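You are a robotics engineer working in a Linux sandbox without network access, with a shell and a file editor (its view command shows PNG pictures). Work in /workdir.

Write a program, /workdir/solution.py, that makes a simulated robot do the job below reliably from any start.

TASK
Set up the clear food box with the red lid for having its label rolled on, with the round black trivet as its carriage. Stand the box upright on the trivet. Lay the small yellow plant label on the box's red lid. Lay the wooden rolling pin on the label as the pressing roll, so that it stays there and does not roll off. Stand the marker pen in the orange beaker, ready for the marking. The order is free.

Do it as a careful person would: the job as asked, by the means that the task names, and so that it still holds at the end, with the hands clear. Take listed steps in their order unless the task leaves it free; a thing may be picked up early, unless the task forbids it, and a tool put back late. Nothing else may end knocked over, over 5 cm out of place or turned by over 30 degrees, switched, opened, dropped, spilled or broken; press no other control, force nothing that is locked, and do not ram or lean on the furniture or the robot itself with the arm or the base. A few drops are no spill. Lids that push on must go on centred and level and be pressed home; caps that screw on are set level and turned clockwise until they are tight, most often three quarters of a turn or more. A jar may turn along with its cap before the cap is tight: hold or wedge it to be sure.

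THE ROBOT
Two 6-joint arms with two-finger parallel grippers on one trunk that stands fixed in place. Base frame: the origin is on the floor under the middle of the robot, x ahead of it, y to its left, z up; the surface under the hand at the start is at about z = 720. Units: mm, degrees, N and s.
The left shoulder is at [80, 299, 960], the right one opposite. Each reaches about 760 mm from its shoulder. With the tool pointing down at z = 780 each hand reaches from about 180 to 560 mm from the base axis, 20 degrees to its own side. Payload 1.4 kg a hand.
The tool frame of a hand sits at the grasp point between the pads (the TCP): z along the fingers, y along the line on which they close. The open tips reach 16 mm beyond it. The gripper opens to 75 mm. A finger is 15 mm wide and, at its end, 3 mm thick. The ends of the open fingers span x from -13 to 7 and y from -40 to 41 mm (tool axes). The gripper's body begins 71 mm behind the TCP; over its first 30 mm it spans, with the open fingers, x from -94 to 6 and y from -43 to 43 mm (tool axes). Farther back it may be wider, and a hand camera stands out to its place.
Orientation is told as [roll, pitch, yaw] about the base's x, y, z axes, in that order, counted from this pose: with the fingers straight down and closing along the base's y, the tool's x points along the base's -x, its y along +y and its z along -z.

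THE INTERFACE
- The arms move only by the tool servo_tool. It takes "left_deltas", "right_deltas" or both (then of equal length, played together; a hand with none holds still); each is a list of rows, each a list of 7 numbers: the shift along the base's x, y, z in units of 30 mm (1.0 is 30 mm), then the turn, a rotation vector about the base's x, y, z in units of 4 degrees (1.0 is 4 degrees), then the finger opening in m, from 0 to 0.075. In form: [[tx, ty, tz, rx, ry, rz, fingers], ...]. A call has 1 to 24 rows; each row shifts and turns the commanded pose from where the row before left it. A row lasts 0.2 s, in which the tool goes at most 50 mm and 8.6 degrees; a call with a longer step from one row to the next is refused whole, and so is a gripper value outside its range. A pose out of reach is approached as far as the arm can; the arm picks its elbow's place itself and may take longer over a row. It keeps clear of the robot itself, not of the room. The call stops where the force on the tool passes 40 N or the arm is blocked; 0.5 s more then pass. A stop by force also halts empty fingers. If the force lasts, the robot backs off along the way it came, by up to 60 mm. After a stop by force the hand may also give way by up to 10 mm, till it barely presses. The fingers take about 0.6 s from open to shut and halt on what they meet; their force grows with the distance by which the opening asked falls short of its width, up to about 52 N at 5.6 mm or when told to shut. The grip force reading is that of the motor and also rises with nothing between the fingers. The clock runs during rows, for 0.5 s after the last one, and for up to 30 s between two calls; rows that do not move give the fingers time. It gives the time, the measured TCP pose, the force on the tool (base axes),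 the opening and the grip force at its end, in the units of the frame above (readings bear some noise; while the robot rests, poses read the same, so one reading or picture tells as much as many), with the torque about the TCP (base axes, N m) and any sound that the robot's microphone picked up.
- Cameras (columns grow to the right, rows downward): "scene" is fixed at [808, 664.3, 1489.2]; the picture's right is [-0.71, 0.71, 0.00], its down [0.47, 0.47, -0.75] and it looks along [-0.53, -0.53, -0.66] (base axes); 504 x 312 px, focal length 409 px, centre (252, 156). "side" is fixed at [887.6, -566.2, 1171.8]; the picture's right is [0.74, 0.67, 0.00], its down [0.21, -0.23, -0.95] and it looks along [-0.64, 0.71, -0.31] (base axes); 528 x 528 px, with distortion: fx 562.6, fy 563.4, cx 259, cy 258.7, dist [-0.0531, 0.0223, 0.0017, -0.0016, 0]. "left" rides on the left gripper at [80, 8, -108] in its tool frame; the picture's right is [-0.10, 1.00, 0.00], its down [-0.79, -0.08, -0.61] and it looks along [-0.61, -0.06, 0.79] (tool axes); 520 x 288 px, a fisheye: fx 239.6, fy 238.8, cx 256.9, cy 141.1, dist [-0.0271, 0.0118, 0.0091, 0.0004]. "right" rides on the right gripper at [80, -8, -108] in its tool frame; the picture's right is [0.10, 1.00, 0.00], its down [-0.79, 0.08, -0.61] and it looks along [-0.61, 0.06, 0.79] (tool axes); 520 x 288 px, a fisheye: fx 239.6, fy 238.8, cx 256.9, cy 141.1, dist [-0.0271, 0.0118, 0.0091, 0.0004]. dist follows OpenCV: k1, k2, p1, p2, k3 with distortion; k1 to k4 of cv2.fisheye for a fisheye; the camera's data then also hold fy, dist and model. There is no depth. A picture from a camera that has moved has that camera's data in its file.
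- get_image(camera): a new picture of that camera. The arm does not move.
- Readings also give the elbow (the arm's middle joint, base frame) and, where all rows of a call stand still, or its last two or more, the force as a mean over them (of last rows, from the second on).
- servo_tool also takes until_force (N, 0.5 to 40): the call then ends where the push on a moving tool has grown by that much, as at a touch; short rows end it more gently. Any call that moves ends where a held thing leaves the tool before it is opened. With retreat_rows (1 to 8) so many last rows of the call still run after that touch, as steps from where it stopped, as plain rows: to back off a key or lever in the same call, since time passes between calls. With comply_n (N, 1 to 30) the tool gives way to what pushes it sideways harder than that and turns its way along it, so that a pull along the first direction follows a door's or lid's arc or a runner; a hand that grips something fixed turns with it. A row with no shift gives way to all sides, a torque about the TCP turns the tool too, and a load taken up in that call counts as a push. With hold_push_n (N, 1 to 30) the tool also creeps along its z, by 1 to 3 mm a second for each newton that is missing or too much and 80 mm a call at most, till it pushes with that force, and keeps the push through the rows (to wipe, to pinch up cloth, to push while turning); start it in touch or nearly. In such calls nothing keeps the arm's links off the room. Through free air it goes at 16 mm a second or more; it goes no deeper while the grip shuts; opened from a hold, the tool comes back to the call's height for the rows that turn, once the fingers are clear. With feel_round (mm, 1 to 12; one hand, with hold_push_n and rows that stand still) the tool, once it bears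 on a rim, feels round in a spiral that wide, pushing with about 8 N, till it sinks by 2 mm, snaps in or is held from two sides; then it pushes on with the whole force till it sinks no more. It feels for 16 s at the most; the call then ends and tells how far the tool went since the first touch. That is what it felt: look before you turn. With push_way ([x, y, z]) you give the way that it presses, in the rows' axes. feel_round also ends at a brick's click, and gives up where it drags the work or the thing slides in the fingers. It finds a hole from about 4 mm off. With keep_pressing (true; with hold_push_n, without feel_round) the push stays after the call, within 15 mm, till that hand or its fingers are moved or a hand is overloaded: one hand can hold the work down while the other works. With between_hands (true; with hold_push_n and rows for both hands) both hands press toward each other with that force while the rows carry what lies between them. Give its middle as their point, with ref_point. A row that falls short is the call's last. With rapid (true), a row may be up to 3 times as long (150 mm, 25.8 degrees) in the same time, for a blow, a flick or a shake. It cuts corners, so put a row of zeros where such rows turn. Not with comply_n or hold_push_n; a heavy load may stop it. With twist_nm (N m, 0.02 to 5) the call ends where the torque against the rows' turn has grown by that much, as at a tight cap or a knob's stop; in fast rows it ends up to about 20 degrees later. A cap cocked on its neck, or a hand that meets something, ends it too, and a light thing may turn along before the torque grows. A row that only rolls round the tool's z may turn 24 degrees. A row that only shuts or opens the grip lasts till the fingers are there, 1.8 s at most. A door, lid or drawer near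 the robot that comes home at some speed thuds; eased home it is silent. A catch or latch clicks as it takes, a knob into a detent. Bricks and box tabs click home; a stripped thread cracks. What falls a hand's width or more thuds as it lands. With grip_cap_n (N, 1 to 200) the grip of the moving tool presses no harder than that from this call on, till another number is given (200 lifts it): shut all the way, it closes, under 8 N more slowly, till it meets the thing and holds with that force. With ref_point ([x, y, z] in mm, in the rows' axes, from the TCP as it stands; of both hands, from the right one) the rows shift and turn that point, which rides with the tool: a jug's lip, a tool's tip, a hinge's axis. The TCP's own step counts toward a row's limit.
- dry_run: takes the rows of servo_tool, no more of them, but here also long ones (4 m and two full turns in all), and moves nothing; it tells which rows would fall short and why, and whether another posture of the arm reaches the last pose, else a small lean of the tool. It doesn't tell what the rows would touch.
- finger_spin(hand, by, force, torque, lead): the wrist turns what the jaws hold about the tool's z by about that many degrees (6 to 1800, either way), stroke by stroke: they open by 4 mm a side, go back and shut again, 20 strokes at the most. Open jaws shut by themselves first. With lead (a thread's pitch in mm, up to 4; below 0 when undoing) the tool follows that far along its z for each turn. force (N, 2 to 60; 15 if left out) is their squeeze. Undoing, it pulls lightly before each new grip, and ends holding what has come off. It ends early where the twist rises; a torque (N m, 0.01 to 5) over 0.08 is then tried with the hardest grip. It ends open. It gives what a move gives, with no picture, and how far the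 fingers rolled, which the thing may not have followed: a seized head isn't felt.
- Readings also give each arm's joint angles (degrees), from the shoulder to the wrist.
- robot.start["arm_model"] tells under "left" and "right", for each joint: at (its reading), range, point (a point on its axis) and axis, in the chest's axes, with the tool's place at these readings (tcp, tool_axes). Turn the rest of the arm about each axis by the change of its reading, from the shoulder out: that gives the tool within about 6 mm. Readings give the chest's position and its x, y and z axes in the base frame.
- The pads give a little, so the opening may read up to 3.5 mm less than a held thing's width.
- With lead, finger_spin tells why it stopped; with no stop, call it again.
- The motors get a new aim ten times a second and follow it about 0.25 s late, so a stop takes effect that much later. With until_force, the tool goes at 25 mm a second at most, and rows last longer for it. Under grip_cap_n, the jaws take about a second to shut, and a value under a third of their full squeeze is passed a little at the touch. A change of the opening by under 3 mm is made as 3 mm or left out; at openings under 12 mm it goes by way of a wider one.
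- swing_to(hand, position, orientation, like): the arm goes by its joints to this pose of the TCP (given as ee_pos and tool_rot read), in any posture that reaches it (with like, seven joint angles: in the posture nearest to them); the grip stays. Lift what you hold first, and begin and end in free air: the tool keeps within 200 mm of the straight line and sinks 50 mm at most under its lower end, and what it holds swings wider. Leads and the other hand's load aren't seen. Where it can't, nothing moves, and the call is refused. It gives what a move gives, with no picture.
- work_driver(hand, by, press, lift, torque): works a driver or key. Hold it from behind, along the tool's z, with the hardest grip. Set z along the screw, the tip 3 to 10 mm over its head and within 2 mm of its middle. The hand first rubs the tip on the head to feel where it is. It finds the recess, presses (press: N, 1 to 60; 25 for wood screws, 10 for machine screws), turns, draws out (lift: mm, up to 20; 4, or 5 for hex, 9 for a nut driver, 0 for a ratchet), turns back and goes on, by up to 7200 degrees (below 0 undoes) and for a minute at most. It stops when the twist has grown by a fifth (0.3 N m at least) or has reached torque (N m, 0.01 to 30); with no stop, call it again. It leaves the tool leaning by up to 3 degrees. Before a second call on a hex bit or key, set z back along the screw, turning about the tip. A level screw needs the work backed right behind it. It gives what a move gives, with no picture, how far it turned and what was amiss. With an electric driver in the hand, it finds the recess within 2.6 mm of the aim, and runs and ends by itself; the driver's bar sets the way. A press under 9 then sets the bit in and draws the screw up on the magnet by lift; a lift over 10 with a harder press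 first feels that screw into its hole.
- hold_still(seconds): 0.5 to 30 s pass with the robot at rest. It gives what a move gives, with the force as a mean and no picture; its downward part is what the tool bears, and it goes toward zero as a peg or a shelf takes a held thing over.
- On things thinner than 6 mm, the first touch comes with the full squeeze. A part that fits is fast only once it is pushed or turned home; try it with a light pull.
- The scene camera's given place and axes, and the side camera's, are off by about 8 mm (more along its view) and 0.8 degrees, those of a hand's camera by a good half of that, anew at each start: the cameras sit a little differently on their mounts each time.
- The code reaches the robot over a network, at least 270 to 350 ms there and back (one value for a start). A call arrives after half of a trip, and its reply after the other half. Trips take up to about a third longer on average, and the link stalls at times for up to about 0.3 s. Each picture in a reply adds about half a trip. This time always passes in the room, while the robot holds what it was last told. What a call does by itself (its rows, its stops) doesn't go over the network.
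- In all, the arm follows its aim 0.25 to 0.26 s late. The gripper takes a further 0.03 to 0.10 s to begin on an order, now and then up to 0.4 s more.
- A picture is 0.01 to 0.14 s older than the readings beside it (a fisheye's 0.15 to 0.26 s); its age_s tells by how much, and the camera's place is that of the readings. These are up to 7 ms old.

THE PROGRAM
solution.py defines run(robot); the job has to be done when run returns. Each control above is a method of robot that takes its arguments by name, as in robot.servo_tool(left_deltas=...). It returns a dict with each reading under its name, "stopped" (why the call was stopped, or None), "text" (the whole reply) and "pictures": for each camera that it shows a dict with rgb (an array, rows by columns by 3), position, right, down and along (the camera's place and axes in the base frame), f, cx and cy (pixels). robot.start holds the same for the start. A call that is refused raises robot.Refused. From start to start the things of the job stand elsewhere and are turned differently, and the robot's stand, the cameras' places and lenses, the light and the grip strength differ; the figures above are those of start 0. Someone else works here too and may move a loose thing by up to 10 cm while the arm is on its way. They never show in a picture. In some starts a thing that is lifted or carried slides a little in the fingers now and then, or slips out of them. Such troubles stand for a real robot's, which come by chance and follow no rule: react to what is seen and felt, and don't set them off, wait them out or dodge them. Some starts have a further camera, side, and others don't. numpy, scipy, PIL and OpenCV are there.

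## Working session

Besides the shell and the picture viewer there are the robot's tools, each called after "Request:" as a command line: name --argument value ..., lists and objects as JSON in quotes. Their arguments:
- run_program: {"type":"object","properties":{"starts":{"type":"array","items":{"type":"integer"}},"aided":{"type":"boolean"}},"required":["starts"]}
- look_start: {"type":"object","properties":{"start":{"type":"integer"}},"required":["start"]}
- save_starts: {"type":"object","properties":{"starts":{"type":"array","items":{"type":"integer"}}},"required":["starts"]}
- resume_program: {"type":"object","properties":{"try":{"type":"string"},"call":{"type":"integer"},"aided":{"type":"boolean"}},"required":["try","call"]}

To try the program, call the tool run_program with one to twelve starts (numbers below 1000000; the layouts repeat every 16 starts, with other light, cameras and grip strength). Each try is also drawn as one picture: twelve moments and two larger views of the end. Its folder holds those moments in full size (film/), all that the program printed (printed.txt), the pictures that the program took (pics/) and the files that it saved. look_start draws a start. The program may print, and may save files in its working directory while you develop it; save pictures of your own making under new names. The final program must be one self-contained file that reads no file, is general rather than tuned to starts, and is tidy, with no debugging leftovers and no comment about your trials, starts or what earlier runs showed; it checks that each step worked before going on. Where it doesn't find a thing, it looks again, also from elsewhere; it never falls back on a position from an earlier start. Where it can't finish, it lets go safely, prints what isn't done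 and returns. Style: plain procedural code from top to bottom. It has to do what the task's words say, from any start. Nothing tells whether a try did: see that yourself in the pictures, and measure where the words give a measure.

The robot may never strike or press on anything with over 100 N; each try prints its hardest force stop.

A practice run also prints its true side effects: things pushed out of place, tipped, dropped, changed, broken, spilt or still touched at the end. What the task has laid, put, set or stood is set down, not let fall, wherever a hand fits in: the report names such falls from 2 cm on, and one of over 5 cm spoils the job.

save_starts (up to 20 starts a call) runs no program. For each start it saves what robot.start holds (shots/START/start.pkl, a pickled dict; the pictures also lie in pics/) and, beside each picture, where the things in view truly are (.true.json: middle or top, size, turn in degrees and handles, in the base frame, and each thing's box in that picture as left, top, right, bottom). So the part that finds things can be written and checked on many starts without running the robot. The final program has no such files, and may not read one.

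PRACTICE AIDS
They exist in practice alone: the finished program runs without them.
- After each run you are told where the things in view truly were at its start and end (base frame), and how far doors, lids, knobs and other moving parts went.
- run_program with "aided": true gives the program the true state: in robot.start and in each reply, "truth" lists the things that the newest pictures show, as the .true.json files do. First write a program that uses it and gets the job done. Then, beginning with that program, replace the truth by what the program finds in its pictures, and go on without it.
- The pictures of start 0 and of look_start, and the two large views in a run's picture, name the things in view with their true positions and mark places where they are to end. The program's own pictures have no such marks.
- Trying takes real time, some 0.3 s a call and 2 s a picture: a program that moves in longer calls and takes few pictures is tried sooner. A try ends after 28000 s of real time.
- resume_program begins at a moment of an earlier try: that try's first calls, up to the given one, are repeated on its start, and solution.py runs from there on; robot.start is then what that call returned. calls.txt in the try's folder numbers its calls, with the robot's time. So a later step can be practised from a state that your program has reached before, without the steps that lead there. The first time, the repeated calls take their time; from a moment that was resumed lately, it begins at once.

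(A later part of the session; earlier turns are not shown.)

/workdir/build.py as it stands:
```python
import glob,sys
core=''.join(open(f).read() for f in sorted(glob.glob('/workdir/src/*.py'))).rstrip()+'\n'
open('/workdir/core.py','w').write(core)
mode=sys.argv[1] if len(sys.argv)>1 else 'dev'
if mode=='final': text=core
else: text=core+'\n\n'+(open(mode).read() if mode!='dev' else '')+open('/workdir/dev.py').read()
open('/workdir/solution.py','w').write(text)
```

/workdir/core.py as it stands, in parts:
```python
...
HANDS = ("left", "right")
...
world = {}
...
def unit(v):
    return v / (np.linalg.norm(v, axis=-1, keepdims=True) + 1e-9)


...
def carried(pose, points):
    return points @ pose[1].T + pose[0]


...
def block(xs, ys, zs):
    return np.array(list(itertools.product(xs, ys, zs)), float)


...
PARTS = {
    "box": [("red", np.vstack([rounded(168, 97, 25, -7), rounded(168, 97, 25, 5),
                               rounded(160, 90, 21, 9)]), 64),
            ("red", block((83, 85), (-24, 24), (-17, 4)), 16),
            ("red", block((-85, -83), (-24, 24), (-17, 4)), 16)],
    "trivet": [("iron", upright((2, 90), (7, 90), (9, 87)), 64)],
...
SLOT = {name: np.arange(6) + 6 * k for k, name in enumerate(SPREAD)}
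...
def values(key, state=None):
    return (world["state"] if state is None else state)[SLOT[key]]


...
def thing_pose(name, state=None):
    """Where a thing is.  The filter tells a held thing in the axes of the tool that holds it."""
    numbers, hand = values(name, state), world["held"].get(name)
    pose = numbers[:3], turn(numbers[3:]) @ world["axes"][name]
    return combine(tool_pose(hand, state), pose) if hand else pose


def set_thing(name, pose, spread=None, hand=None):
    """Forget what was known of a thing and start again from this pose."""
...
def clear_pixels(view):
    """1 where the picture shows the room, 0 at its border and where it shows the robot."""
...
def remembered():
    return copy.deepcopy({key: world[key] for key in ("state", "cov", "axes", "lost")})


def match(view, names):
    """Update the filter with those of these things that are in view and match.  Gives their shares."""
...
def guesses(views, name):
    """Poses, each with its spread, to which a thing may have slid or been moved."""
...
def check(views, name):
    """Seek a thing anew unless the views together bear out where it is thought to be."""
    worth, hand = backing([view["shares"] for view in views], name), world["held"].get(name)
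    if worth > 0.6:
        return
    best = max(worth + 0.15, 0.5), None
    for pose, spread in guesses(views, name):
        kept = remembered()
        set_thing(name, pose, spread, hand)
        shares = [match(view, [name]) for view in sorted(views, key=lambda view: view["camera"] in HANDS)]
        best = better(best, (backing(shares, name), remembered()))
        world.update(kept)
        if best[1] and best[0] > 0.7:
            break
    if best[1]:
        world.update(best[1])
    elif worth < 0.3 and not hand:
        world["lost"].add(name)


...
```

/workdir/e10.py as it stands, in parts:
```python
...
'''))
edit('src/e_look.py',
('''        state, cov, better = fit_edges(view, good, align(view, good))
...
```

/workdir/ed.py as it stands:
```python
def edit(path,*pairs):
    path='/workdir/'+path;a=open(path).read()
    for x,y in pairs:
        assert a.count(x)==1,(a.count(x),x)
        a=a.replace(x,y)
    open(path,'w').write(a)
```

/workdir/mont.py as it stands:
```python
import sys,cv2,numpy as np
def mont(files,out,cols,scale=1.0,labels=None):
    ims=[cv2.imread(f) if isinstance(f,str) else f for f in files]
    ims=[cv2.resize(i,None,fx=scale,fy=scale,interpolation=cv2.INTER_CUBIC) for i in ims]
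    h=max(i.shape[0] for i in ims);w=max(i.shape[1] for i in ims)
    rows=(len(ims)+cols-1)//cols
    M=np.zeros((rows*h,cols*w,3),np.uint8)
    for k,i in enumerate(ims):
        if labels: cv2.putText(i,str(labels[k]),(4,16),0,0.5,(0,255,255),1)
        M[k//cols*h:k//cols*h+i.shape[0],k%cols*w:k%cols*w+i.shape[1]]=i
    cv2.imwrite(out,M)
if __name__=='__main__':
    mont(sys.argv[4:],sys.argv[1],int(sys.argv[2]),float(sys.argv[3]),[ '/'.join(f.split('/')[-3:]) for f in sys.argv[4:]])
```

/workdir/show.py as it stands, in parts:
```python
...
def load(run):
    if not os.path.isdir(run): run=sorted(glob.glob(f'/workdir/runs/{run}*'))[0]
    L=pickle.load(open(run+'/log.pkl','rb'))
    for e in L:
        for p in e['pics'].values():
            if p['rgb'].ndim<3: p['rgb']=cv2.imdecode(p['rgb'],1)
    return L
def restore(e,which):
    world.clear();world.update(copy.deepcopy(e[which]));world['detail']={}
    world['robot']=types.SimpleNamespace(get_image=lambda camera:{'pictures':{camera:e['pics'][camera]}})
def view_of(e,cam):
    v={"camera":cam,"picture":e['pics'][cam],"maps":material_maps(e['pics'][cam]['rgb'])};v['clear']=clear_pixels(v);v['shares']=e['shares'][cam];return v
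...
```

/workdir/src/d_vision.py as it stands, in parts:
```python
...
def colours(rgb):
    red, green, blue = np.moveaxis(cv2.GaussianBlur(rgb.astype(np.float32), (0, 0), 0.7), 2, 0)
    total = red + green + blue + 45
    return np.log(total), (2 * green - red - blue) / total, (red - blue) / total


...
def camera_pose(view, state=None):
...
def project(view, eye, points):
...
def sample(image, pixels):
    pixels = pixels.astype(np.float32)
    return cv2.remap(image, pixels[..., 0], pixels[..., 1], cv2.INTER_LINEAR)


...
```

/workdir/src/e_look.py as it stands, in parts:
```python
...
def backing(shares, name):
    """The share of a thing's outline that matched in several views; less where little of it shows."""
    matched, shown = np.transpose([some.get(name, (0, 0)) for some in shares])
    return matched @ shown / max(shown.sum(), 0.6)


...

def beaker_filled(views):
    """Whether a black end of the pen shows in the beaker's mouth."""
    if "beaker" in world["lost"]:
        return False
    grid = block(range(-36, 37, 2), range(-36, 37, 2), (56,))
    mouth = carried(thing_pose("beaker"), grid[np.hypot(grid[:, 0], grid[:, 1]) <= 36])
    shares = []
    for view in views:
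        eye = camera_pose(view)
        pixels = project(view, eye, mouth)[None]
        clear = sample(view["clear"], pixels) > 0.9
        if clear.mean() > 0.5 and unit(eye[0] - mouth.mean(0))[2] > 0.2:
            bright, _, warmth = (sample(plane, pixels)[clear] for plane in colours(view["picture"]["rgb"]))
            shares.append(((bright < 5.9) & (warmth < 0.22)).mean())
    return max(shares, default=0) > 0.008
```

```bash
cd /workdir && cat > t_fill.py <<'E'
from show import *
ims=[];lab=[]
for run,ns in (('043_start100',(84,92,100,108)),('043_start101',(154,162,170,178))):
    L=load(run);print([e['n'] for e in L][8:26])
    es=[e for e in L if e['n']>=ns[0]][:4]
    for e in es:
        restore(e,'after')
        grid = block(range(-36, 37, 2), range(-36, 37, 2), (56,))
        mouth = carried(thing_pose("beaker"), grid[np.hypot(grid[:, 0], grid[:, 1]) <= 36])
        for cam in e['pics']:
            if cam=='right': continue
            v=view_of(e,cam);eye=camera_pose(v);px=project(v,eye,mouth)[None];clear=sample(v['clear'],px)>0.9
            b,g,w=(sample(p,px)[clear] for p in colours(v['picture']['rgb']))
            c=px[0].mean(0).astype(int);r=int(max(np.ptp(px[0],axis=0))*0.9)+6
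            img=np.pad(v['picture']['rgb'],((200,200),(200,200),(0,0)))[c[1]+200-r:c[1]+200+r,c[0]+200-r:c[0]+200+r,::-1]
            if img.size==0: continue
            ims.append(cv2.resize(img,(300,300),interpolation=cv2.INTER_CUBIC));lab.append(f"{run[-3:]} {e['n']} {cam} c{clear.mean():.1f} {((b<5.9)&(w<0.22)).mean() if clear.any() else -1:.3f}")
            if clear.any(): print(lab[-1],'warm pct',np.percentile(w,[1,3,10,50]).round(2).tolist(),'bright',np.percentile(b,[1,3,10,50]).round(2).tolist())
mont(ims,'/workdir/v/show.png',6,1,lab)
E
python3 t_fill.py; sed -n 1,60p src/d_vision.py
```

```text
[72, 84, 92, 100, 108, 119, 126, 133, 144, 151, 158, 165, 172, 184, 191, 199, 207, 215]
100 84 left c1.0 0.001 warm pct [0.01, 0.01, 0.03, 0.53] bright [4.89, 5.05, 5.49, 5.75]
100 84 scene c1.0 0.000 warm pct [0.03, 0.04, 0.08, 0.56] bright [5.37, 5.4, 5.45, 5.66]
100 84 side c1.0 0.000 warm pct [0.02, 0.03, 0.08, 0.47] bright [5.74, 5.78, 5.87, 5.97]
100 92 left c1.0 0.000 warm pct [-0.0, 0.0, 0.01, 0.52] bright [5.62, 5.63, 5.68, 5.81]
100 92 scene c1.0 0.000 warm pct [0.04, 0.05, 0.08, 0.56] bright [5.37, 5.39, 5.44, 5.64]
100 92 side c1.0 0.000 warm pct [0.03, 0.04, 0.09, 0.48] bright [5.72, 5.75, 5.81, 5.9]
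100 100 left c0.6 0.000 warm pct [0.0, 0.0, 0.02, 0.56] bright [5.24, 5.28, 5.4, 5.81]
100 100 scene c1.0 0.000 warm pct [0.03, 0.04, 0.08, 0.56] bright [5.38, 5.4, 5.45, 5.65]
100 100 side c1.0 0.000 warm pct [0.02, 0.03, 0.08, 0.47] bright [5.74, 5.78, 5.87, 5.97]
100 108 left c0.9 0.007 warm pct [0.01, 0.01, 0.02, 0.51] bright [5.11, 5.25, 5.57, 5.79]
100 108 scene c1.0 0.000 warm pct [0.03, 0.04, 0.08, 0.56] bright [5.37, 5.41, 5.45, 5.65]
100 108 side c1.0 0.000 warm pct [0.02, 0.03, 0.08, 0.48] bright [5.74, 5.77, 5.85, 5.93]
[77, 84, 91, 98, 110, 120, 127, 134, 141, 154, 162, 170, 180, 188, 196, 203, 210, 226]
101 154 left c0.2 0.000 warm pct [0.3, 0.41, 0.52, 0.53] bright [5.36, 5.74, 5.91, 5.95]
101 154 scene c1.0 0.000 warm pct [0.01, 0.02, 0.08, 0.54] bright [5.46, 5.49, 5.54, 5.74]
101 154 side c1.0 0.000 warm pct [0.01, 0.01, 0.06, 0.54] bright [5.68, 5.7, 5.74, 5.8]
101 162 left c0.0 0.000 warm pct [0.54, 0.54, 0.54, 0.54] bright [5.74, 5.77, 5.79, 5.87]
101 162 scene c1.0 0.000 warm pct [0.01, 0.02, 0.09, 0.54] bright [5.46, 5.49, 5.53, 5.71]
101 162 side c1.0 0.000 warm pct [0.01, 0.02, 0.06, 0.54] bright [5.68, 5.7, 5.73, 5.8]
101 170 left c1.0 0.000 warm pct [0.0, 0.01, 0.03, 0.53] bright [5.68, 5.69, 5.72, 5.81]
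101 170 scene c1.0 0.000 warm pct [0.01, 0.01, 0.07, 0.53] bright [5.45, 5.47, 5.52, 5.73]
101 180 left c0.4 0.000 warm pct [0.41, 0.46, 0.51, 0.53] bright [5.83, 5.85, 5.87, 5.92]
101 180 scene c1.0 0.000 warm pct [0.01, 0.02, 0.07, 0.54] bright [5.46, 5.49, 5.54, 5.75]
101 180 side c1.0 0.000 warm pct [0.01, 0.01, 0.06, 0.54] bright [5.69, 5.71, 5.74, 5.8]
# ---------------------------------------------------------------- pictures

def given_pose(picture):
    axes = np.array([picture["right"], picture["down"], picture["along"]], float).T
    return np.array(picture["position"], float), squared(axes)


def colours(rgb):
    red, green, blue = np.moveaxis(cv2.GaussianBlur(rgb.astype(np.float32), (0, 0), 0.7), 2, 0)
    total = red + green + blue + 45
    return np.log(total), (2 * green - red - blue) / total, (red - blue) / total


def material_maps(rgb):
    """For each material, side by side: how much each pixel stands out as it, and whether its shade suits."""
    bright, greenness, warmth = colours(rgb)
    colour = np.dstack([bright, greenness, warmth, np.maximum(bright - 6.1, 0)])
    maps = []
    for contrast, shades, leeway in MATERIALS.values():
        levels, greens, warms = np.transpose(shades)
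        miss = np.linalg.norm([(bright - np.clip(bright, levels[0], levels[-1])) / 0.2,
                               (greenness - np.interp(bright, levels, greens)) / leeway[0],
                               (warmth - np.interp(bright, levels, warms)) / leeway[1]], axis=0)
        maps.append(np.dstack([colour @ contrast, np.clip(2.5 - 1.5 * miss, 0, 1)]))
    return np.hstack(maps).astype(np.float32)


def camera_pose(view, state=None):
    camera = view["camera"]
    if camera in HANDS:
        error, pose = values(camera + " mount", state), world["mount"][camera]
    else:
        error, pose = values(camera, state), given_pose(view["picture"])
    pose = pose[0] + error[:3], turn(error[3:]) @ pose[1]
    return combine(tool_pose(camera, state), pose) if camera in HANDS else pose


def project(view, eye, points):
    picture = view["picture"]
    x, y, z = np.moveaxis((points - eye[0]) @ eye[1], -1, 0)
    k = picture.get("dist")
    if picture.get("model") == "fisheye":
        radius = np.hypot(x, y) + 1e-9
        angle = np.arctan2(radius, z)
        scale = angle * np.polyval([*k[::-1], 1], np.minimum(angle, 1.4) ** 2) / radius
        a, b = x * scale, y * scale
    else:
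        a, b = x / np.maximum(z, 1), y / np.maximum(z, 1)
        if k is not None:
            r2 = np.minimum(a * a + b * b, 1.0)
            scale = np.polyval([k[4], k[1], k[0], 1], r2)
            a, b = (a * scale + 2 * k[2] * a * b + k[3] * (r2 + 2 * a * a),
                    b * scale + k[2] * (r2 + 2 * b * b) + 2 * k[3] * a * b)
    return np.stack([picture["f"] * a + picture["cx"] - 0.5,
                     picture.get("fy", picture["f"]) * b + picture["cy"] - 0.5], -1)


def sample(image, pixels):
    pixels = pixels.astype(np.float32)
    return cv2.remap(image, pixels[..., 0], pixels[..., 1], cv2.INTER_LINEAR)
```

View /workdir/v/show.png

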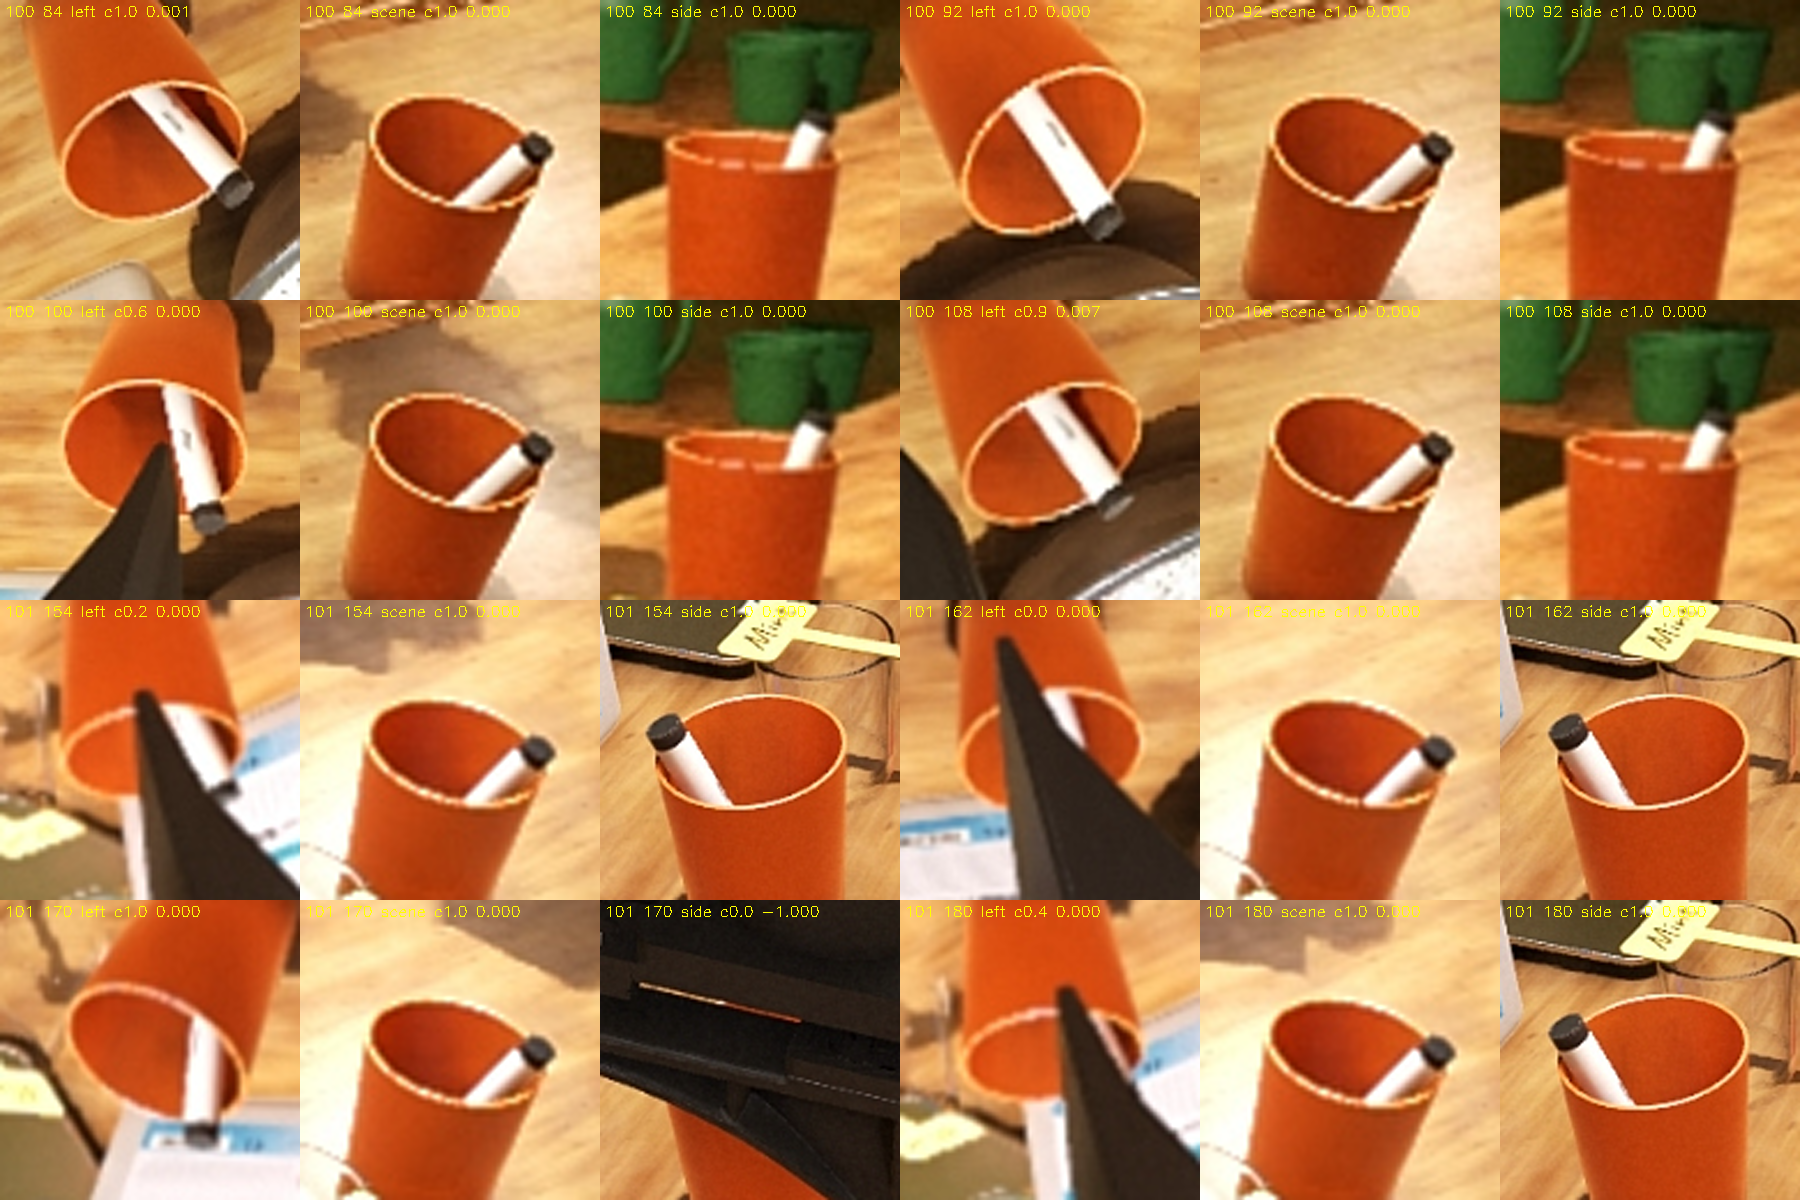

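```bash
cd /workdir && cat > t_fill2.py <<'E'
from show import *
rows=[]
for d in sorted(glob.glob('runs/0[34]*_start*'))[int(sys.argv[1])::2]:
    if not os.path.exists(d+'/log.pkl'): continue
    L=pickle.load(open(d+'/log.pkl','rb'))
    for e in L:
        T=e['truth']
        if e['hand'] is not None or 'pen' not in T or 'beaker' not in T: continue
        try: restore(e,'after')
        except Exception: continue
        if 'beaker' in world['lost'] or min(world['read'][h][0][2] for h in HANDS)<950: continue
        filled=np.linalg.norm((T['pen'][0]-T['beaker'][0])[:2])<45 and T['pen'][0][2]>760
        grid = block(range(-36, 37, 2), range(-36, 37, 2), (56,))
        mouth = carried(thing_pose("beaker"), grid[np.hypot(grid[:, 0], grid[:, 1]) <= 36])
        world.setdefault('found_at',{})
        for cam,p in e['pics'].items():
            if p['rgb'].ndim<3: p['rgb']=cv2.imdecode(p['rgb'],1)
            v={"camera":cam,"picture":p};v['clear']=clear_pixels(v)
            eye=camera_pose(v);px=project(v,eye,mouth)[None];clear=sample(v['clear'],px)>0.9
            if clear.mean()>0.5 and unit(eye[0]-mouth.mean(0))[2]>0.2:
                b,g,w=(sample(q,px)[clear] for q in colours(p['rgb']))
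                rows.append((d[5:],e['n'],cam,filled,((b<5.9)&(w<0.22)).mean(),(w<0.22).mean(),(w<0.12).mean(),(w<0.16).mean()))
        for p in e['pics'].values(): p['rgb']=None
pickle.dump(rows,open(f'fill{sys.argv[1]}.pkl','wb'))
E
(python3 t_fill2.py 0 & python3 t_fill2.py 1; wait); python3 - <<'E'
import pickle,numpy as np,collections
np.set_printoptions(precision=3,suppress=True,linewidth=200)
R=pickle.load(open('/workdir/fill0.pkl','rb'))+pickle.load(open('/workdir/fill1.pkl','rb'))
for cam in ('scene','side','left','right'):
    for f in (False,True):
        A=np.array([r[4:] for r in R if r[2]==cam and r[3]==f])
        if len(A): print(cam,f,len(A),'dark',np.percentile(A[:,0],[0,5,50,95,100]),'w<.22',np.percentile(A[:,1],[0,5,50,95,100]),'w<.12',np.percentile(A[:,2],[0,5,50,95,100]))
G=collections.defaultdict(list)
for r in R: G[r[0],r[1],bool(r[3])].append(r)
for k in (4,5,6,7):
    e=sorted((max(r[k] for r in v),key) for key,v in G.items() if not key[2])[-4:];f=sorted((max(r[k] for r in v),key) for key,v in G.items() if key[2])[:6]
    print(k,'empty',[(round(float(a),3),b[:2]) for a,b in e]);print('  filled',[(round(float(a),3),b[:2]) for a,b in f])
E
```

```text
scene False 117 dark [0.    0.    0.    0.001 0.012] w<.22 [0.    0.    0.    0.264 0.382] w<.12 [0.    0.    0.    0.211 0.333]
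scene True 234 dark [0.    0.    0.055 0.115 0.136] w<.22 [0.005 0.039 0.154 0.318 0.398] w<.12 [0.    0.005 0.105 0.245 0.275]
side False 116 dark [0.    0.    0.    0.    0.017] w<.22 [0.    0.    0.    0.001 0.021] w<.12 [0. 0. 0. 0. 0.]
side True 213 dark [0.    0.    0.079 0.184 0.246] w<.22 [0.032 0.053 0.126 0.231 0.259] w<.12 [0.    0.003 0.081 0.17  0.218]
left False 97 dark [0. 0. 0. 0. 0.] w<.22 [0. 0. 0. 0. 0.] w<.12 [0. 0. 0. 0. 0.]
left True 196 dark [0.    0.    0.018 0.225 0.339] w<.22 [0.    0.145 0.243 0.326 0.444] w<.12 [0.    0.074 0.19  0.275 0.386]
right False 58 dark [0. 0. 0. 0. 0.] w<.22 [0. 0. 0. 0. 0.] w<.12 [0. 0. 0. 0. 0.]
right True 160 dark [0.    0.    0.    0.131 0.2  ] w<.22 [0.    0.    0.21  0.373 0.411] w<.12 [0.    0.    0.114 0.277 0.316]
4 empty [(0.01, ('037_start74', 8)), (0.011, ('040_start86', 78)), (0.012, ('040_start94', 8)), (0.017, ('040_start86', 8))]
  filled [(0.0, ('043_start100', 92)), (0.0, ('043_start100', 100)), (0.0, ('043_start100', 207)), (0.0, ('043_start100', 215)), (0.0, ('043_start100', 304)), (0.0, ('043_start100', 394))]
5 empty [(0.358, ('037_start74', 8)), (0.378, ('035_start69', 103)), (0.38, ('035_start69', 8)), (0.382, ('035_start69', 30))]
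  filled [(0.066, ('039_start85', 250)), (0.067, ('039_start85', 108)), (0.069, ('039_start85', 320)), (0.087, ('034_start53', 86)), (0.093, ('035_start53', 301)), (0.094, ('034_start53', 304))]
6 empty [(0.215, ('036_start13', 147)), (0.218, ('036_start13', 222)), (0.254, ('043_start104', 8)), (0.333, ('037_start74', 8))]
  filled [(0.027, ('039_start85', 108)), (0.027, ('039_start85', 250)), (0.029, ('039_start85', 320)), (0.033, ('040_start83', 300)), (0.034, ('040_start83', 232)), (0.035, ('040_start83', 87))]
7 empty [(0.341, ('037_start74', 8)), (0.355, ('035_start69', 30)), (0.355, ('035_start69', 103)), (0.36, ('035_start69', 8))]
  filled [(0.043, ('039_start85', 108)), (0.044, ('039_start85', 250)), (0.045, ('039_start85', 320)), (0.068, ('035_start53', 86)), (0.068, ('035_start53', 301)), (0.07, ('034_start53', 86))]
```

```bash
cd /workdir && cat > t_fill3.py <<'E'
from show import *
import collections
R=pickle.load(open('/workdir/fill0.pkl','rb'))+pickle.load(open('/workdir/fill1.pkl','rb'))
sel={}
for r in sorted([r for r in R if not r[3]],key=lambda r:-r[5]):
    if r[5]>0.003: sel.setdefault((r[0],r[2]),r)
sel=list(sel.values())[:12]
s2={}
for r in sorted([r for r in R if r[3]],key=lambda r:r[5]): s2.setdefault((r[0],r[2]),r)
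sel+=list(s2.values())[:12]
ims=[];lab=[]
for r in sel:
    L=pickle.load(open(f'runs/{r[0]}/log.pkl','rb'));e=[x for x in L if x['n']==r[1]][0];restore(e,'after');p=e['pics'][r[2]];p['rgb']=cv2.imdecode(p['rgb'],1)
    grid = block(range(-36, 37, 2), range(-36, 37, 2), (56,))
    mouth = carried(thing_pose("beaker"), grid[np.hypot(grid[:, 0], grid[:, 1]) <= 36])
    v={"camera":r[2],"picture":p};px=project(v,camera_pose(v),mouth)
    c=px.mean(0).astype(int);q=int(max(np.ptp(px,axis=0))*0.9)+6
    img=np.pad(p['rgb'],((200,200),(200,200),(0,0)))[c[1]+200-q:c[1]+200+q,c[0]+200-q:c[0]+200+q,::-1]
    ims.append(cv2.resize(img,(260,260),interpolation=cv2.INTER_CUBIC));lab.append(f'{r[0][9:]} {r[1]} {r[2]} {r[3]} {r[4]:.3f} {r[5]:.2f}')
mont(ims,'/workdir/v/show.png',6,1,lab)
G=collections.defaultdict(list)
for r in R: G[r[0],r[1],bool(r[3])].append(r)
for nm,f in (('second',lambda v:sorted([0,0]+[r[5] for r in v])[-2]),('nonscene',lambda v:max([0]+[r[5] for r in v if r[2]!='scene'])),('hands',lambda v:max([0]+[r[5] for r in v if r[2] in HANDS]))):
    e=sorted((f(v),key) for key,v in G.items() if not key[2])[-3:];fl=sorted((f(v),key) for key,v in G.items() if key[2])
    print(nm,'empty',[(round(float(a),3),b[:2]) for a,b in e]);print('  filled',len(fl),sum(a<0.03 for a,b in fl),[(round(float(a),3),b[:2]) for a,b in fl[:8]])
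E
python3 t_fill3.py
```

```text
second empty [(0.0, ('043_start98', 30)), (0.0, ('043_start98', 100)), (0.0, ('043_start99', 8))]
  filled 234 0 [(0.059, ('039_start82', 154)), (0.06, ('039_start85', 108)), (0.06, ('039_start85', 320)), (0.063, ('039_start82', 228)), (0.063, ('039_start82', 298)), (0.064, ('039_start85', 250)), (0.065, ('034_start65', 370)), (0.066, ('039_start82', 366))]
nonscene empty [(0.003, ('036_start5', 75)), (0.016, ('040_start86', 78)), (0.021, ('040_start86', 8))]
  filled 234 0 [(0.06, ('039_start85', 108)), (0.06, ('039_start85', 320)), (0.064, ('039_start85', 250)), (0.087, ('034_start53', 86)), (0.091, ('035_start53', 86)), (0.093, ('035_start53', 301)), (0.093, ('035_start69', 399)), (0.094, ('034_start53', 304))]
hands empty [(0.0, ('043_start98', 30)), (0.0, ('043_start98', 100)), (0.0, ('043_start99', 8))]
  filled 234 22 [(0.0, ('034_start53', 86)), (0.0, ('034_start53', 304)), (0.0, ('034_start55', 87)), (0.0, ('034_start55', 304)), (0.0, ('034_start56', 299)), (0.0, ('035_start53', 86)), (0.0, ('035_start53', 301)), (0.0, ('035_start69', 399))]
```

View /workdir/v/show.png

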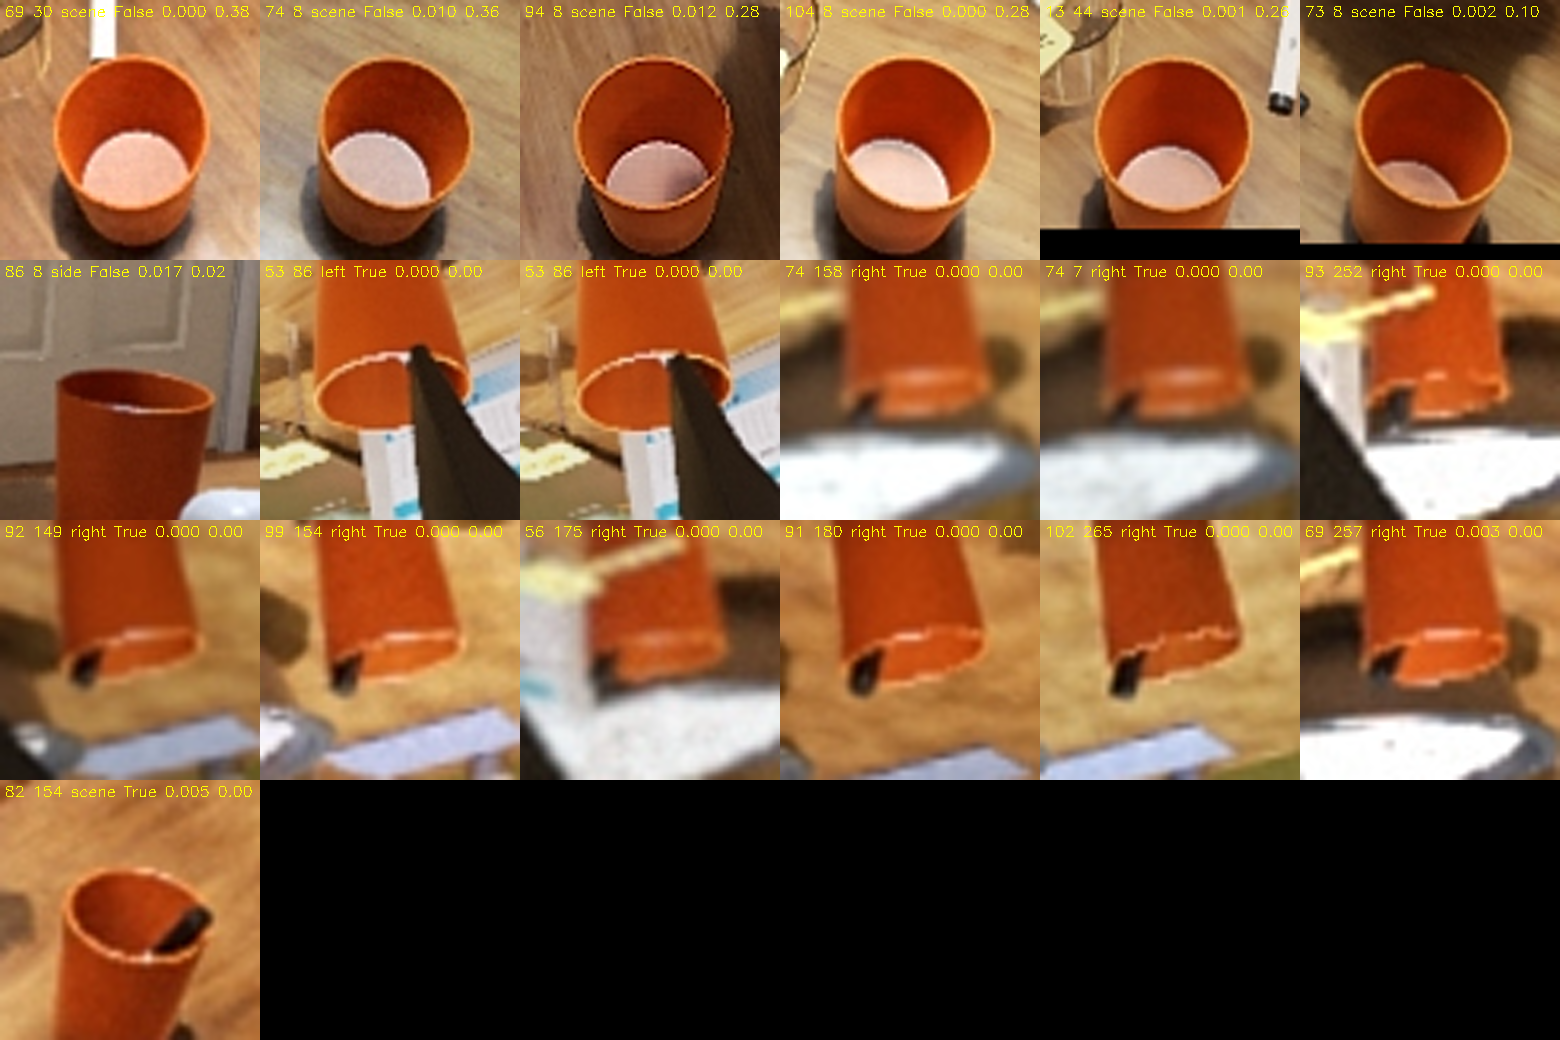

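```bash
cd /workdir && python3 - <<'E'
from ed import edit
src=open('src/e_look.py').read()
old=src[src.index('def beaker_filled(views):'):]
new='''def beaker_filled(views):
    """Whether the pen shows against the orange wall in the beaker's mouth.  The beaker's pale floor is left out."""
    if "beaker" in world["lost"]:
        return False
    beaker, grid = thing_pose("beaker"), block(range(-36, 37, 2), range(-36, 37, 2), (56,))
    mouth = carried(beaker, grid[np.hypot(grid[:, 0], grid[:, 1]) <= 36])
    for view in views:
        eye = camera_pose(view)
        rays, pixels = unit(mouth - eye[0]), project(view, eye, mouth)[None]
        floor = mouth - beaker[0] - 110 * rays / rays[:, 2:]
        counted = (sample(view["clear"], pixels) > 0.9) & (np.hypot(floor[:, 0], floor[:, 1]) > 40) & (rays[:, 2] < -0.2)
        warmth = sample(colours(view["picture"]["rgb"])[2], pixels)
        if (counted & (warmth < 0.22)).mean() > 0.03:
            return True
    return False


'''
edit('src/e_look.py',(old,new))
E
python3 build.py dev; cat > t_fill2.py <<'E'
from show import *
rows=[];back=[]
for d in sorted(glob.glob('runs/0[34]*_start*'))[int(sys.argv[1])::2]:
    if not os.path.exists(d+'/log.pkl'): continue
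    L=pickle.load(open(d+'/log.pkl','rb'))
    for e in L:
        T=e['truth']
        if e['hand'] is not None or 'pen' not in T or 'beaker' not in T: continue
        try: restore(e,'after')
        except Exception: continue
        if 'beaker' in world['lost'] or min(world['read'][h][0][2] for h in HANDS)<950: continue
        filled=np.linalg.norm((T['pen'][0]-T['beaker'][0])[:2])<45 and T['pen'][0][2]>760
        world.setdefault('found_at',{})
        beaker, grid = thing_pose("beaker"), block(range(-36, 37, 2), range(-36, 37, 2), (56,))
        mouth = carried(beaker, grid[np.hypot(grid[:, 0], grid[:, 1]) <= 36]);sh={}
        for n in PARTS:
            if n in T and n not in e['before']['lost'] and n not in world['lost'] and n not in world['held'] and np.linalg.norm(e['before']['state'][SLOT[n]][:3]-thing_pose(n)[0])<10:
                back.append((n,np.linalg.norm(T[n][0]-thing_pose(n)[0])<20,backing(list(e['shares'].values()),n),d,e['n']))
        for cam,p in e['pics'].items():
            if p['rgb'].ndim<3: p['rgb']=cv2.imdecode(p['rgb'],1)
            view={"camera":cam,"picture":p};view['clear']=clear_pixels(view)
            eye = camera_pose(view)
            rays, pixels = unit(mouth - eye[0]), project(view, eye, mouth)[None]
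            floor = mouth - beaker[0] - 110 * rays / rays[:, 2:]
            counted = (sample(view["clear"], pixels) > 0.9) & (np.hypot(floor[:, 0], floor[:, 1]) > 40) & (rays[:, 2] < -0.2)
            warmth = sample(colours(view["picture"]["rgb"])[2], pixels)
            sh[cam]=float((counted & (warmth < 0.22)).mean())
        rows.append((d[5:],e['n'],bool(filled),sh))
        for p in e['pics'].values(): p['rgb']=None
pickle.dump((rows,back),open(f'fill{sys.argv[1]}.pkl','wb'))
E
(python3 t_fill2.py 0 & python3 t_fill2.py 1; wait); python3 - <<'E'
import pickle,numpy as np
np.set_printoptions(precision=2,suppress=True,linewidth=200)
a,b=[pickle.load(open(f'/workdir/fill{k}.pkl','rb')) for k in (0,1)];R=a[0]+b[0];B=a[1]+b[1]
f=lambda r:(r[0],r[1],{k:round(v,3) for k,v in r[3].items()})
print('empty',*[f(r) for r in sorted([r for r in R if not r[2]],key=lambda r:-max(r[3].values()))[:4]],sep='\n')
print('filled',*[f(r) for r in sorted([r for r in R if r[2]],key=lambda r:max(r[3].values()))[:6]],sep='\n')
print('filled, no side',*[f(r) for r in sorted([r for r in R if r[2]],key=lambda r:max(v for k,v in r[3].items() if k!='side'))[:6]],sep='\n')
for n in ('box','trivet','beaker','label','pen','pin'):
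    for ok in (True,False):
        A=[x[2] for x in B if x[0]==n and x[1]==ok]
        if A: print(n,ok,len(A),np.percentile(A,[0,1,5,50,95,100]))
E
```

```text
empty
('040_start86', 8, {'left': 0.0, 'right': 0.0, 'scene': 0.0, 'side': 0.021})
('040_start86', 78, {'left': 0.0, 'right': 0.0, 'scene': 0.0, 'side': 0.016})
('036_start5', 75, {'left': 0.0, 'right': 0.0, 'scene': 0.0, 'side': 0.003})
('037_start81', 32, {'left': 0.0, 'right': 0.003, 'scene': 0.0, 'side': 0.0})
filled
('039_start85', 108, {'left': 0.004, 'right': 0.0, 'scene': 0.067, 'side': 0.06})
('034_start53', 86, {'left': 0.0, 'right': 0.0, 'scene': 0.08, 'side': 0.087})
('035_start53', 301, {'left': 0.02, 'right': 0.0, 'scene': 0.089, 'side': 0.093})
('039_start85', 320, {'left': 0.093, 'right': 0.0, 'scene': 0.069, 'side': 0.06})
('035_start69', 399, {'left': 0.0, 'right': 0.0, 'scene': 0.053, 'side': 0.093})
('034_start53', 304, {'left': 0.003, 'right': 0.0, 'scene': 0.081, 'side': 0.094})
filled, no side
('035_start69', 328, {'left': 0.0, 'right': 0.003, 'scene': 0.052, 'side': 0.095})
('035_start69', 399, {'left': 0.0, 'right': 0.0, 'scene': 0.053, 'side': 0.093})
('039_start85', 108, {'left': 0.004, 'right': 0.0, 'scene': 0.067, 'side': 0.06})
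('035_start71', 87, {'left': 0.0, 'right': 0.0, 'scene': 0.077, 'side': 0.135})
('034_start53', 86, {'left': 0.0, 'right': 0.0, 'scene': 0.08, 'side': 0.087})
('034_start53', 304, {'left': 0.003, 'right': 0.0, 'scene': 0.081, 'side': 0.094})
box True 293 [0.71 0.75 0.81 0.9  0.96 0.98]
trivet True 299 [0.61 0.63 0.68 0.87 0.95 0.97]
beaker True 282 [0.64 0.69 0.76 0.85 0.91 0.95]
beaker False 17 [0.59 0.59 0.59 0.71 0.88 0.89]
label True 299 [0.2  0.3  0.38 0.94 1.   1.  ]
pen True 44 [0.8  0.8  0.83 0.88 0.93 0.95]
pen False 9 [0.33 0.33 0.35 0.49 0.56 0.56]
pin True 292 [0.41 0.44 0.51 0.81 0.88 0.89]
```

```bash
cd /workdir && python3 - <<'E'
from ed import edit
edit('src/e_look.py',
('''        counted = (sample(view["clear"], pixels) > 0.9) & (np.hypot(floor[:, 0], floor[:, 1]) > 40) & (rays[:, 2] < -0.2)
        warmth = sample(colours(view["picture"]["rgb"])[2], pixels)
        if (counted & (warmth < 0.22)).mean() > 0.03:
''','''        wall = (np.hypot(floor[:, 0], floor[:, 1]) > 40) & (rays[:, 2] < -0.2) & (sample(view["clear"], pixels) > 0.9)
        warmth = sample(colours(view["picture"]["rgb"])[2], pixels)
        if (wall & (warmth < 0.22)).mean() > 0.035:
'''),
('''    best = max(worth + 0.15, 0.5), None
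''','''    # Many a grey or steel thing looks a little like the pen, so it has to match better than the others.
    best = max(worth + 0.15, 0.65 if name == "pen" and not hand else 0.5), None
'''))
E
python3 build.py dev; python3 - <<'E'
import pickle
a,b=[pickle.load(open(f'/workdir/fill{k}.pkl','rb')) for k in (0,1)];B=a[1]+b[1]
print([(x[3][5:],x[4],round(float(x[2]),2)) for x in B if x[0]=='beaker' and not x[1]])
E
cat > t_false.py <<'E'
from show import *
import core
for run in sys.argv[1:]:
    L=load(run)
    for e in L:
        if e['hand'] is None and 'pen' in e['truth'] and e['truth']['pen'][0][2]>760 and min(e['after']['read'][h][0][2] for h in HANDS)>950:
            restore(e,'after');world['lost'].add('pen');world['axes'].pop('pen',None)
            views=[view_of(e,c) for c in e['pics']]
            for v in views: v['shares']={k:x for k,x in v['shares'].items() if k!='pen'}
            best=[]
            for pose,spread in guesses(views,'pen'):
                kept=remembered();set_thing('pen',pose,spread)
                best.append((round(backing([match(v,['pen']) for v in sorted(views,key=lambda v:v['camera'] in HANDS)],'pen'),2),pose[0].round()));world.update(kept)
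            print(run,e['n'],beaker_filled(views),max(best,key=lambda b:b[0],default=None),flush=True)
E
(python3 t_false.py 043_start100 > h1.txt & python3 t_false.py 043_start101 > h2.txt; wait); cat h1.txt h2.txt
```

```text
[('034_start56', 228, 0.7), ('034_start56', 275, 0.71), ('034_start56', 283, 0.67), ('034_start56', 291, 0.67), ('034_start56', 299, 0.59), ('035_start72', 159, 0.73), ('035_start72', 228, 0.73), ('035_start72', 299, 0.75), ('040_start88', 229, 0.63), ('040_start88', 300, 0.59), ('035_start56', 175, 0.67), ('035_start56', 242, 0.71), ('035_start56', 314, 0.69), ('043_start104', 87, 0.87), ('043_start104', 161, 0.85), ('043_start104', 230, 0.86), ('043_start104', 302, 0.89)]
043_start100 84 True (np.float64(0.38), array([447.,   1., 746.]))
043_start100 92 True (np.float64(0.41), array([667., 477., 729.]))
043_start100 100 True (np.float64(0.45), array([731., -36., 729.]))
043_start100 108 True (np.float64(0.44), array([442., -10., 746.]))
043_start100 184 True (np.float64(0.49), array([ 777., -447.,  729.]))
043_start100 199 True (np.float64(0.49), array([730.,  -0., 729.]))
043_start100 207 True (np.float64(0.38), array([654., 489., 729.]))
043_start100 215 True (np.float64(0.46), array([727., -34., 729.]))
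043_start100 223 True (np.float64(0.61), array([787., -96., 729.]))
043_start100 231 True (np.float64(0.45), array([729.,   1., 729.]))
043_start100 235 True (np.float64(0.47), array([729.,   0., 729.]))
043_start100 304 True (np.float64(0.43), array([448., -16., 746.]))
043_start100 374 True (np.float64(0.56), array([ 774., -447.,  729.]))
043_start100 389 True (np.float64(0.54), array([450., -20., 746.]))
043_start100 394 True (np.float64(0.5), array([450., -20., 746.]))
043_start100 398 True (np.float64(0.47), array([450., -19., 746.]))
043_start100 402 True (np.float64(0.42), array([450., -17., 746.]))
043_start101 154 True (np.float64(0.37), array([ 709., -197.,  729.]))
043_start101 162 True (np.float64(0.41), array([540., -75., 746.]))
043_start101 170 True (np.float64(0.59), array([ 705., -199.,  729.]))
043_start101 188 True (np.float64(0.36), array([ 674., -274.,  729.]))
043_start101 226 True (np.float64(0.35), array([ 776., -296.,  729.]))
043_start101 234 True (np.float64(0.48), array([ 750., -268.,  729.]))
043_start101 242 True (np.float64(0.54), array([737., -73., 729.]))
043_start101 318 True (np.float64(0.41), array([ 710., -294.,  729.]))
043_start101 326 True (np.float64(0.44), array([458., -66., 746.]))
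043_start101 334 True (np.float64(0.53), array([733., -80., 729.]))
043_start101 406 True (np.float64(0.46), array([467., -46., 746.]))
043_start101 414 True (np.float64(0.5), array([733., -74., 729.]))
043_start101 422 True (np.float64(0.51), array([735., -80., 729.]))
043_start101 430 True (np.float64(0.44), array([536., -95., 746.]))
043_start101 501 True (np.float64(0.48), array([728., -78., 729.]))
043_start101 517 True (np.float64(0.58), array([732., -80., 729.]))
043_start101 541 True (np.float64(0.56), array([733., -82., 729.]))
043_start101 556 True (np.float64(0.52), array([ 723., -105.,  729.]))
043_start101 572 True (np.float64(0.5), array([727., -79., 729.]))
043_start101 580 True (np.float64(0.49), array([457., -67., 746.]))
```

```bash
cd /workdir && grep "look\|CHANGED" runs/043_start104/dev.txt | grep -v "travel" | cut -c1-200 | head -32; python3 show.py 043_start104 8:*,87:* 1.5 3
```

```text
#8 look 1s 
     check trivet 1s CHANGED None -> [506.1   6.5 729.1] [6,3,0]
     check box 2s CHANGED None -> [ 493.8 -172.7  779.7] [4,3,1]
     check beaker 0s CHANGED None -> [645.3 285.5 777.5] [7,6,0]
     check pin 6s CHANGED None -> [359.3  19.6 748. ] [9,6,0]
     check label 4s CHANGED None -> [612.  168.3 813.2] [12,4,0]
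     check pen 4s CHANGED None -> [468.9 310.3 729.2] [14,6,0]
#16 look 2s box:0.81[12,1,1] trivet:0.96[15,2,-1] beaker:0.87[17,3,-1] label:0.96[16,2,0] pen:0.81[19,5,0] pin:0.79[14,3,0]
#23 look 2s box:0.82[13,1,1] trivet:0.95[16,2,-1] beaker:0.82[18,3,-1] label:0.96[17,2,0] pen:0.79[21,5,0] pin:0.80[15,4,0]
#30 look 2s box:0.84[13,1,1] trivet:0.96[16,2,-1] beaker:0.81[18,3,-1] label:0.97[17,2,0] pen:0.78[21,5,1] pin:0.79[16,4,0]
#43 look 2s box:0.82[13,1,1] trivet:0.96[16,2,-1] beaker:0.89[18,3,-1] label:0.98[16,2,0] pen*:0.88[21,6,3] pin:0.79[15,3,0]
#52 look 2s box:0.84[16,-1,1] trivet:0.96[18,-1,-1] beaker:0.88[20,1,-1] label:0.98[18,0,0] pen*:0.44[20,-2,1] pin:0.79[18,1,0]
     check pen 0s CHANGED [659.4 266.1 949.2] -> [657.1 267.4 949.3] [18,-1,1]
#59 look 2s box:0.83[16,-1,1] trivet:0.96[18,-1,-1] beaker:0.88[20,1,-1] label:0.98[18,-1,0] pen*:0.48[19,2,-1] pin:0.79[18,0,0]
#66 look 2s box:0.85[16,-2,1] trivet:0.96[19,-1,-1] beaker:0.84[20,0,-1] label:0.96[19,-1,0] pen*:0.42[20,0,0] pin:0.79[18,0,0]
#73 look 2s box:0.82[16,-2,1] trivet:0.92[19,-1,-1] beaker:0.83[20,0,-1] label:0.80[19,-1,0] pen*:0.00[22,-2,0] pin:0.79[18,0,0]
#87 look 2s box:0.87[17,-2,1] trivet:0.95[20,-2,-1] beaker:0.87[21,-1,-1] label:0.98[19,-1,0] pin:0.82[19,0,0]
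#96 look 2s box:0.80[17,-4,1] trivet:0.89[20,-4,-1] beaker:0.82[22,-3,-1] label:0.85[20,-3,0] pin:0.77[19,-2,0]
#103 look 2s box:0.77[16,-6,1] trivet:0.83[20,-5,-1] beaker:0.70[22,-5,-1] label:0.82[20,-5,0] pin:0.76[18,-3,0]
#110 look 2s box:0.78[15,-7,1] trivet:0.78[19,-6,-1] beaker:0.77[22,-6,-1] label:0.79[20,-6,0] pin:0.70[18,-3,0]
#121 look 2s box:0.83[15,-6,0] trivet:0.76[18,-6,-1] beaker:0.80[21,-7,-1] label:0.77[19,-6,0] pin:0.71[17,-4,0]
#128 look 2s box*:0.89[14,-8,-1] trivet:0.77[18,-6,-1] beaker:0.79[22,-7,-1] label:0.78[19,-7,0] pin:0.74[17,-4,0]
#135 look 2s box*:0.89[14,-7,0] trivet:0.81[18,-6,-1] beaker:0.77[22,-7,-1] label:0.90[19,-7,0] pin:0.76[17,-4,0]
#142 look 2s box*:0.83[14,-8,-1] trivet:0.77[15,-8,-1] beaker:0.85[20,-10,-1] label:0.98[17,-9,0] pin:0.58[15,-6,0]
#149 look 2s box*:0.91[12,-9,-2] trivet:0.75[14,-8,-1] beaker:0.80[19,-10,-1] label:0.87[17,-10,0] pin:0.58[14,-6,0]
#161 look 2s box:0.94[13,-10,0] trivet:0.77[14,-9,-1] beaker:0.85[19,-11,-1] label:0.87[16,-10,0] pin:0.80[13,-6,0]
#168 look 2s box:0.92[13,-10,0] trivet:0.72[14,-9,-1] beaker:0.83[19,-11,-1] label:0.82[16,-10,0] pin:0.71[13,-6,0]
#175 look 2s box:0.91[13,-10,0] trivet:0.75[14,-9,-1] beaker:0.82[19,-11,-1] label:0.69[17,-11,0] pin:0.70[13,-6,0]
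#182 look 2s box:0.89[13,-10,0] trivet:0.71[14,-9,-1] beaker:0.79[19,-11,-1] label:0.65[17,-11,0] pin:0.70[13,-6,0]
#195 look 2s box:0.92[13,-10,0] trivet:0.71[14,-9,-1] beaker:0.83[19,-11,-1] label*:0.67[16,-10,-1] pin:0.70[13,-6,0]
#203 look 2s box:0.80[13,-10,0] trivet:0.70[14,-9,-1] beaker:0.86[20,-11,-1] label*:0.57[14,-9,0] pin:0.68[13,-6,0]
#210 look 2s box:0.81[13,-10,0] trivet:0.69[14,-10,-1] beaker:0.85[20,-11,-1] label*:0.59[14,-10,1] pin:0.67[14,-7,0]
```

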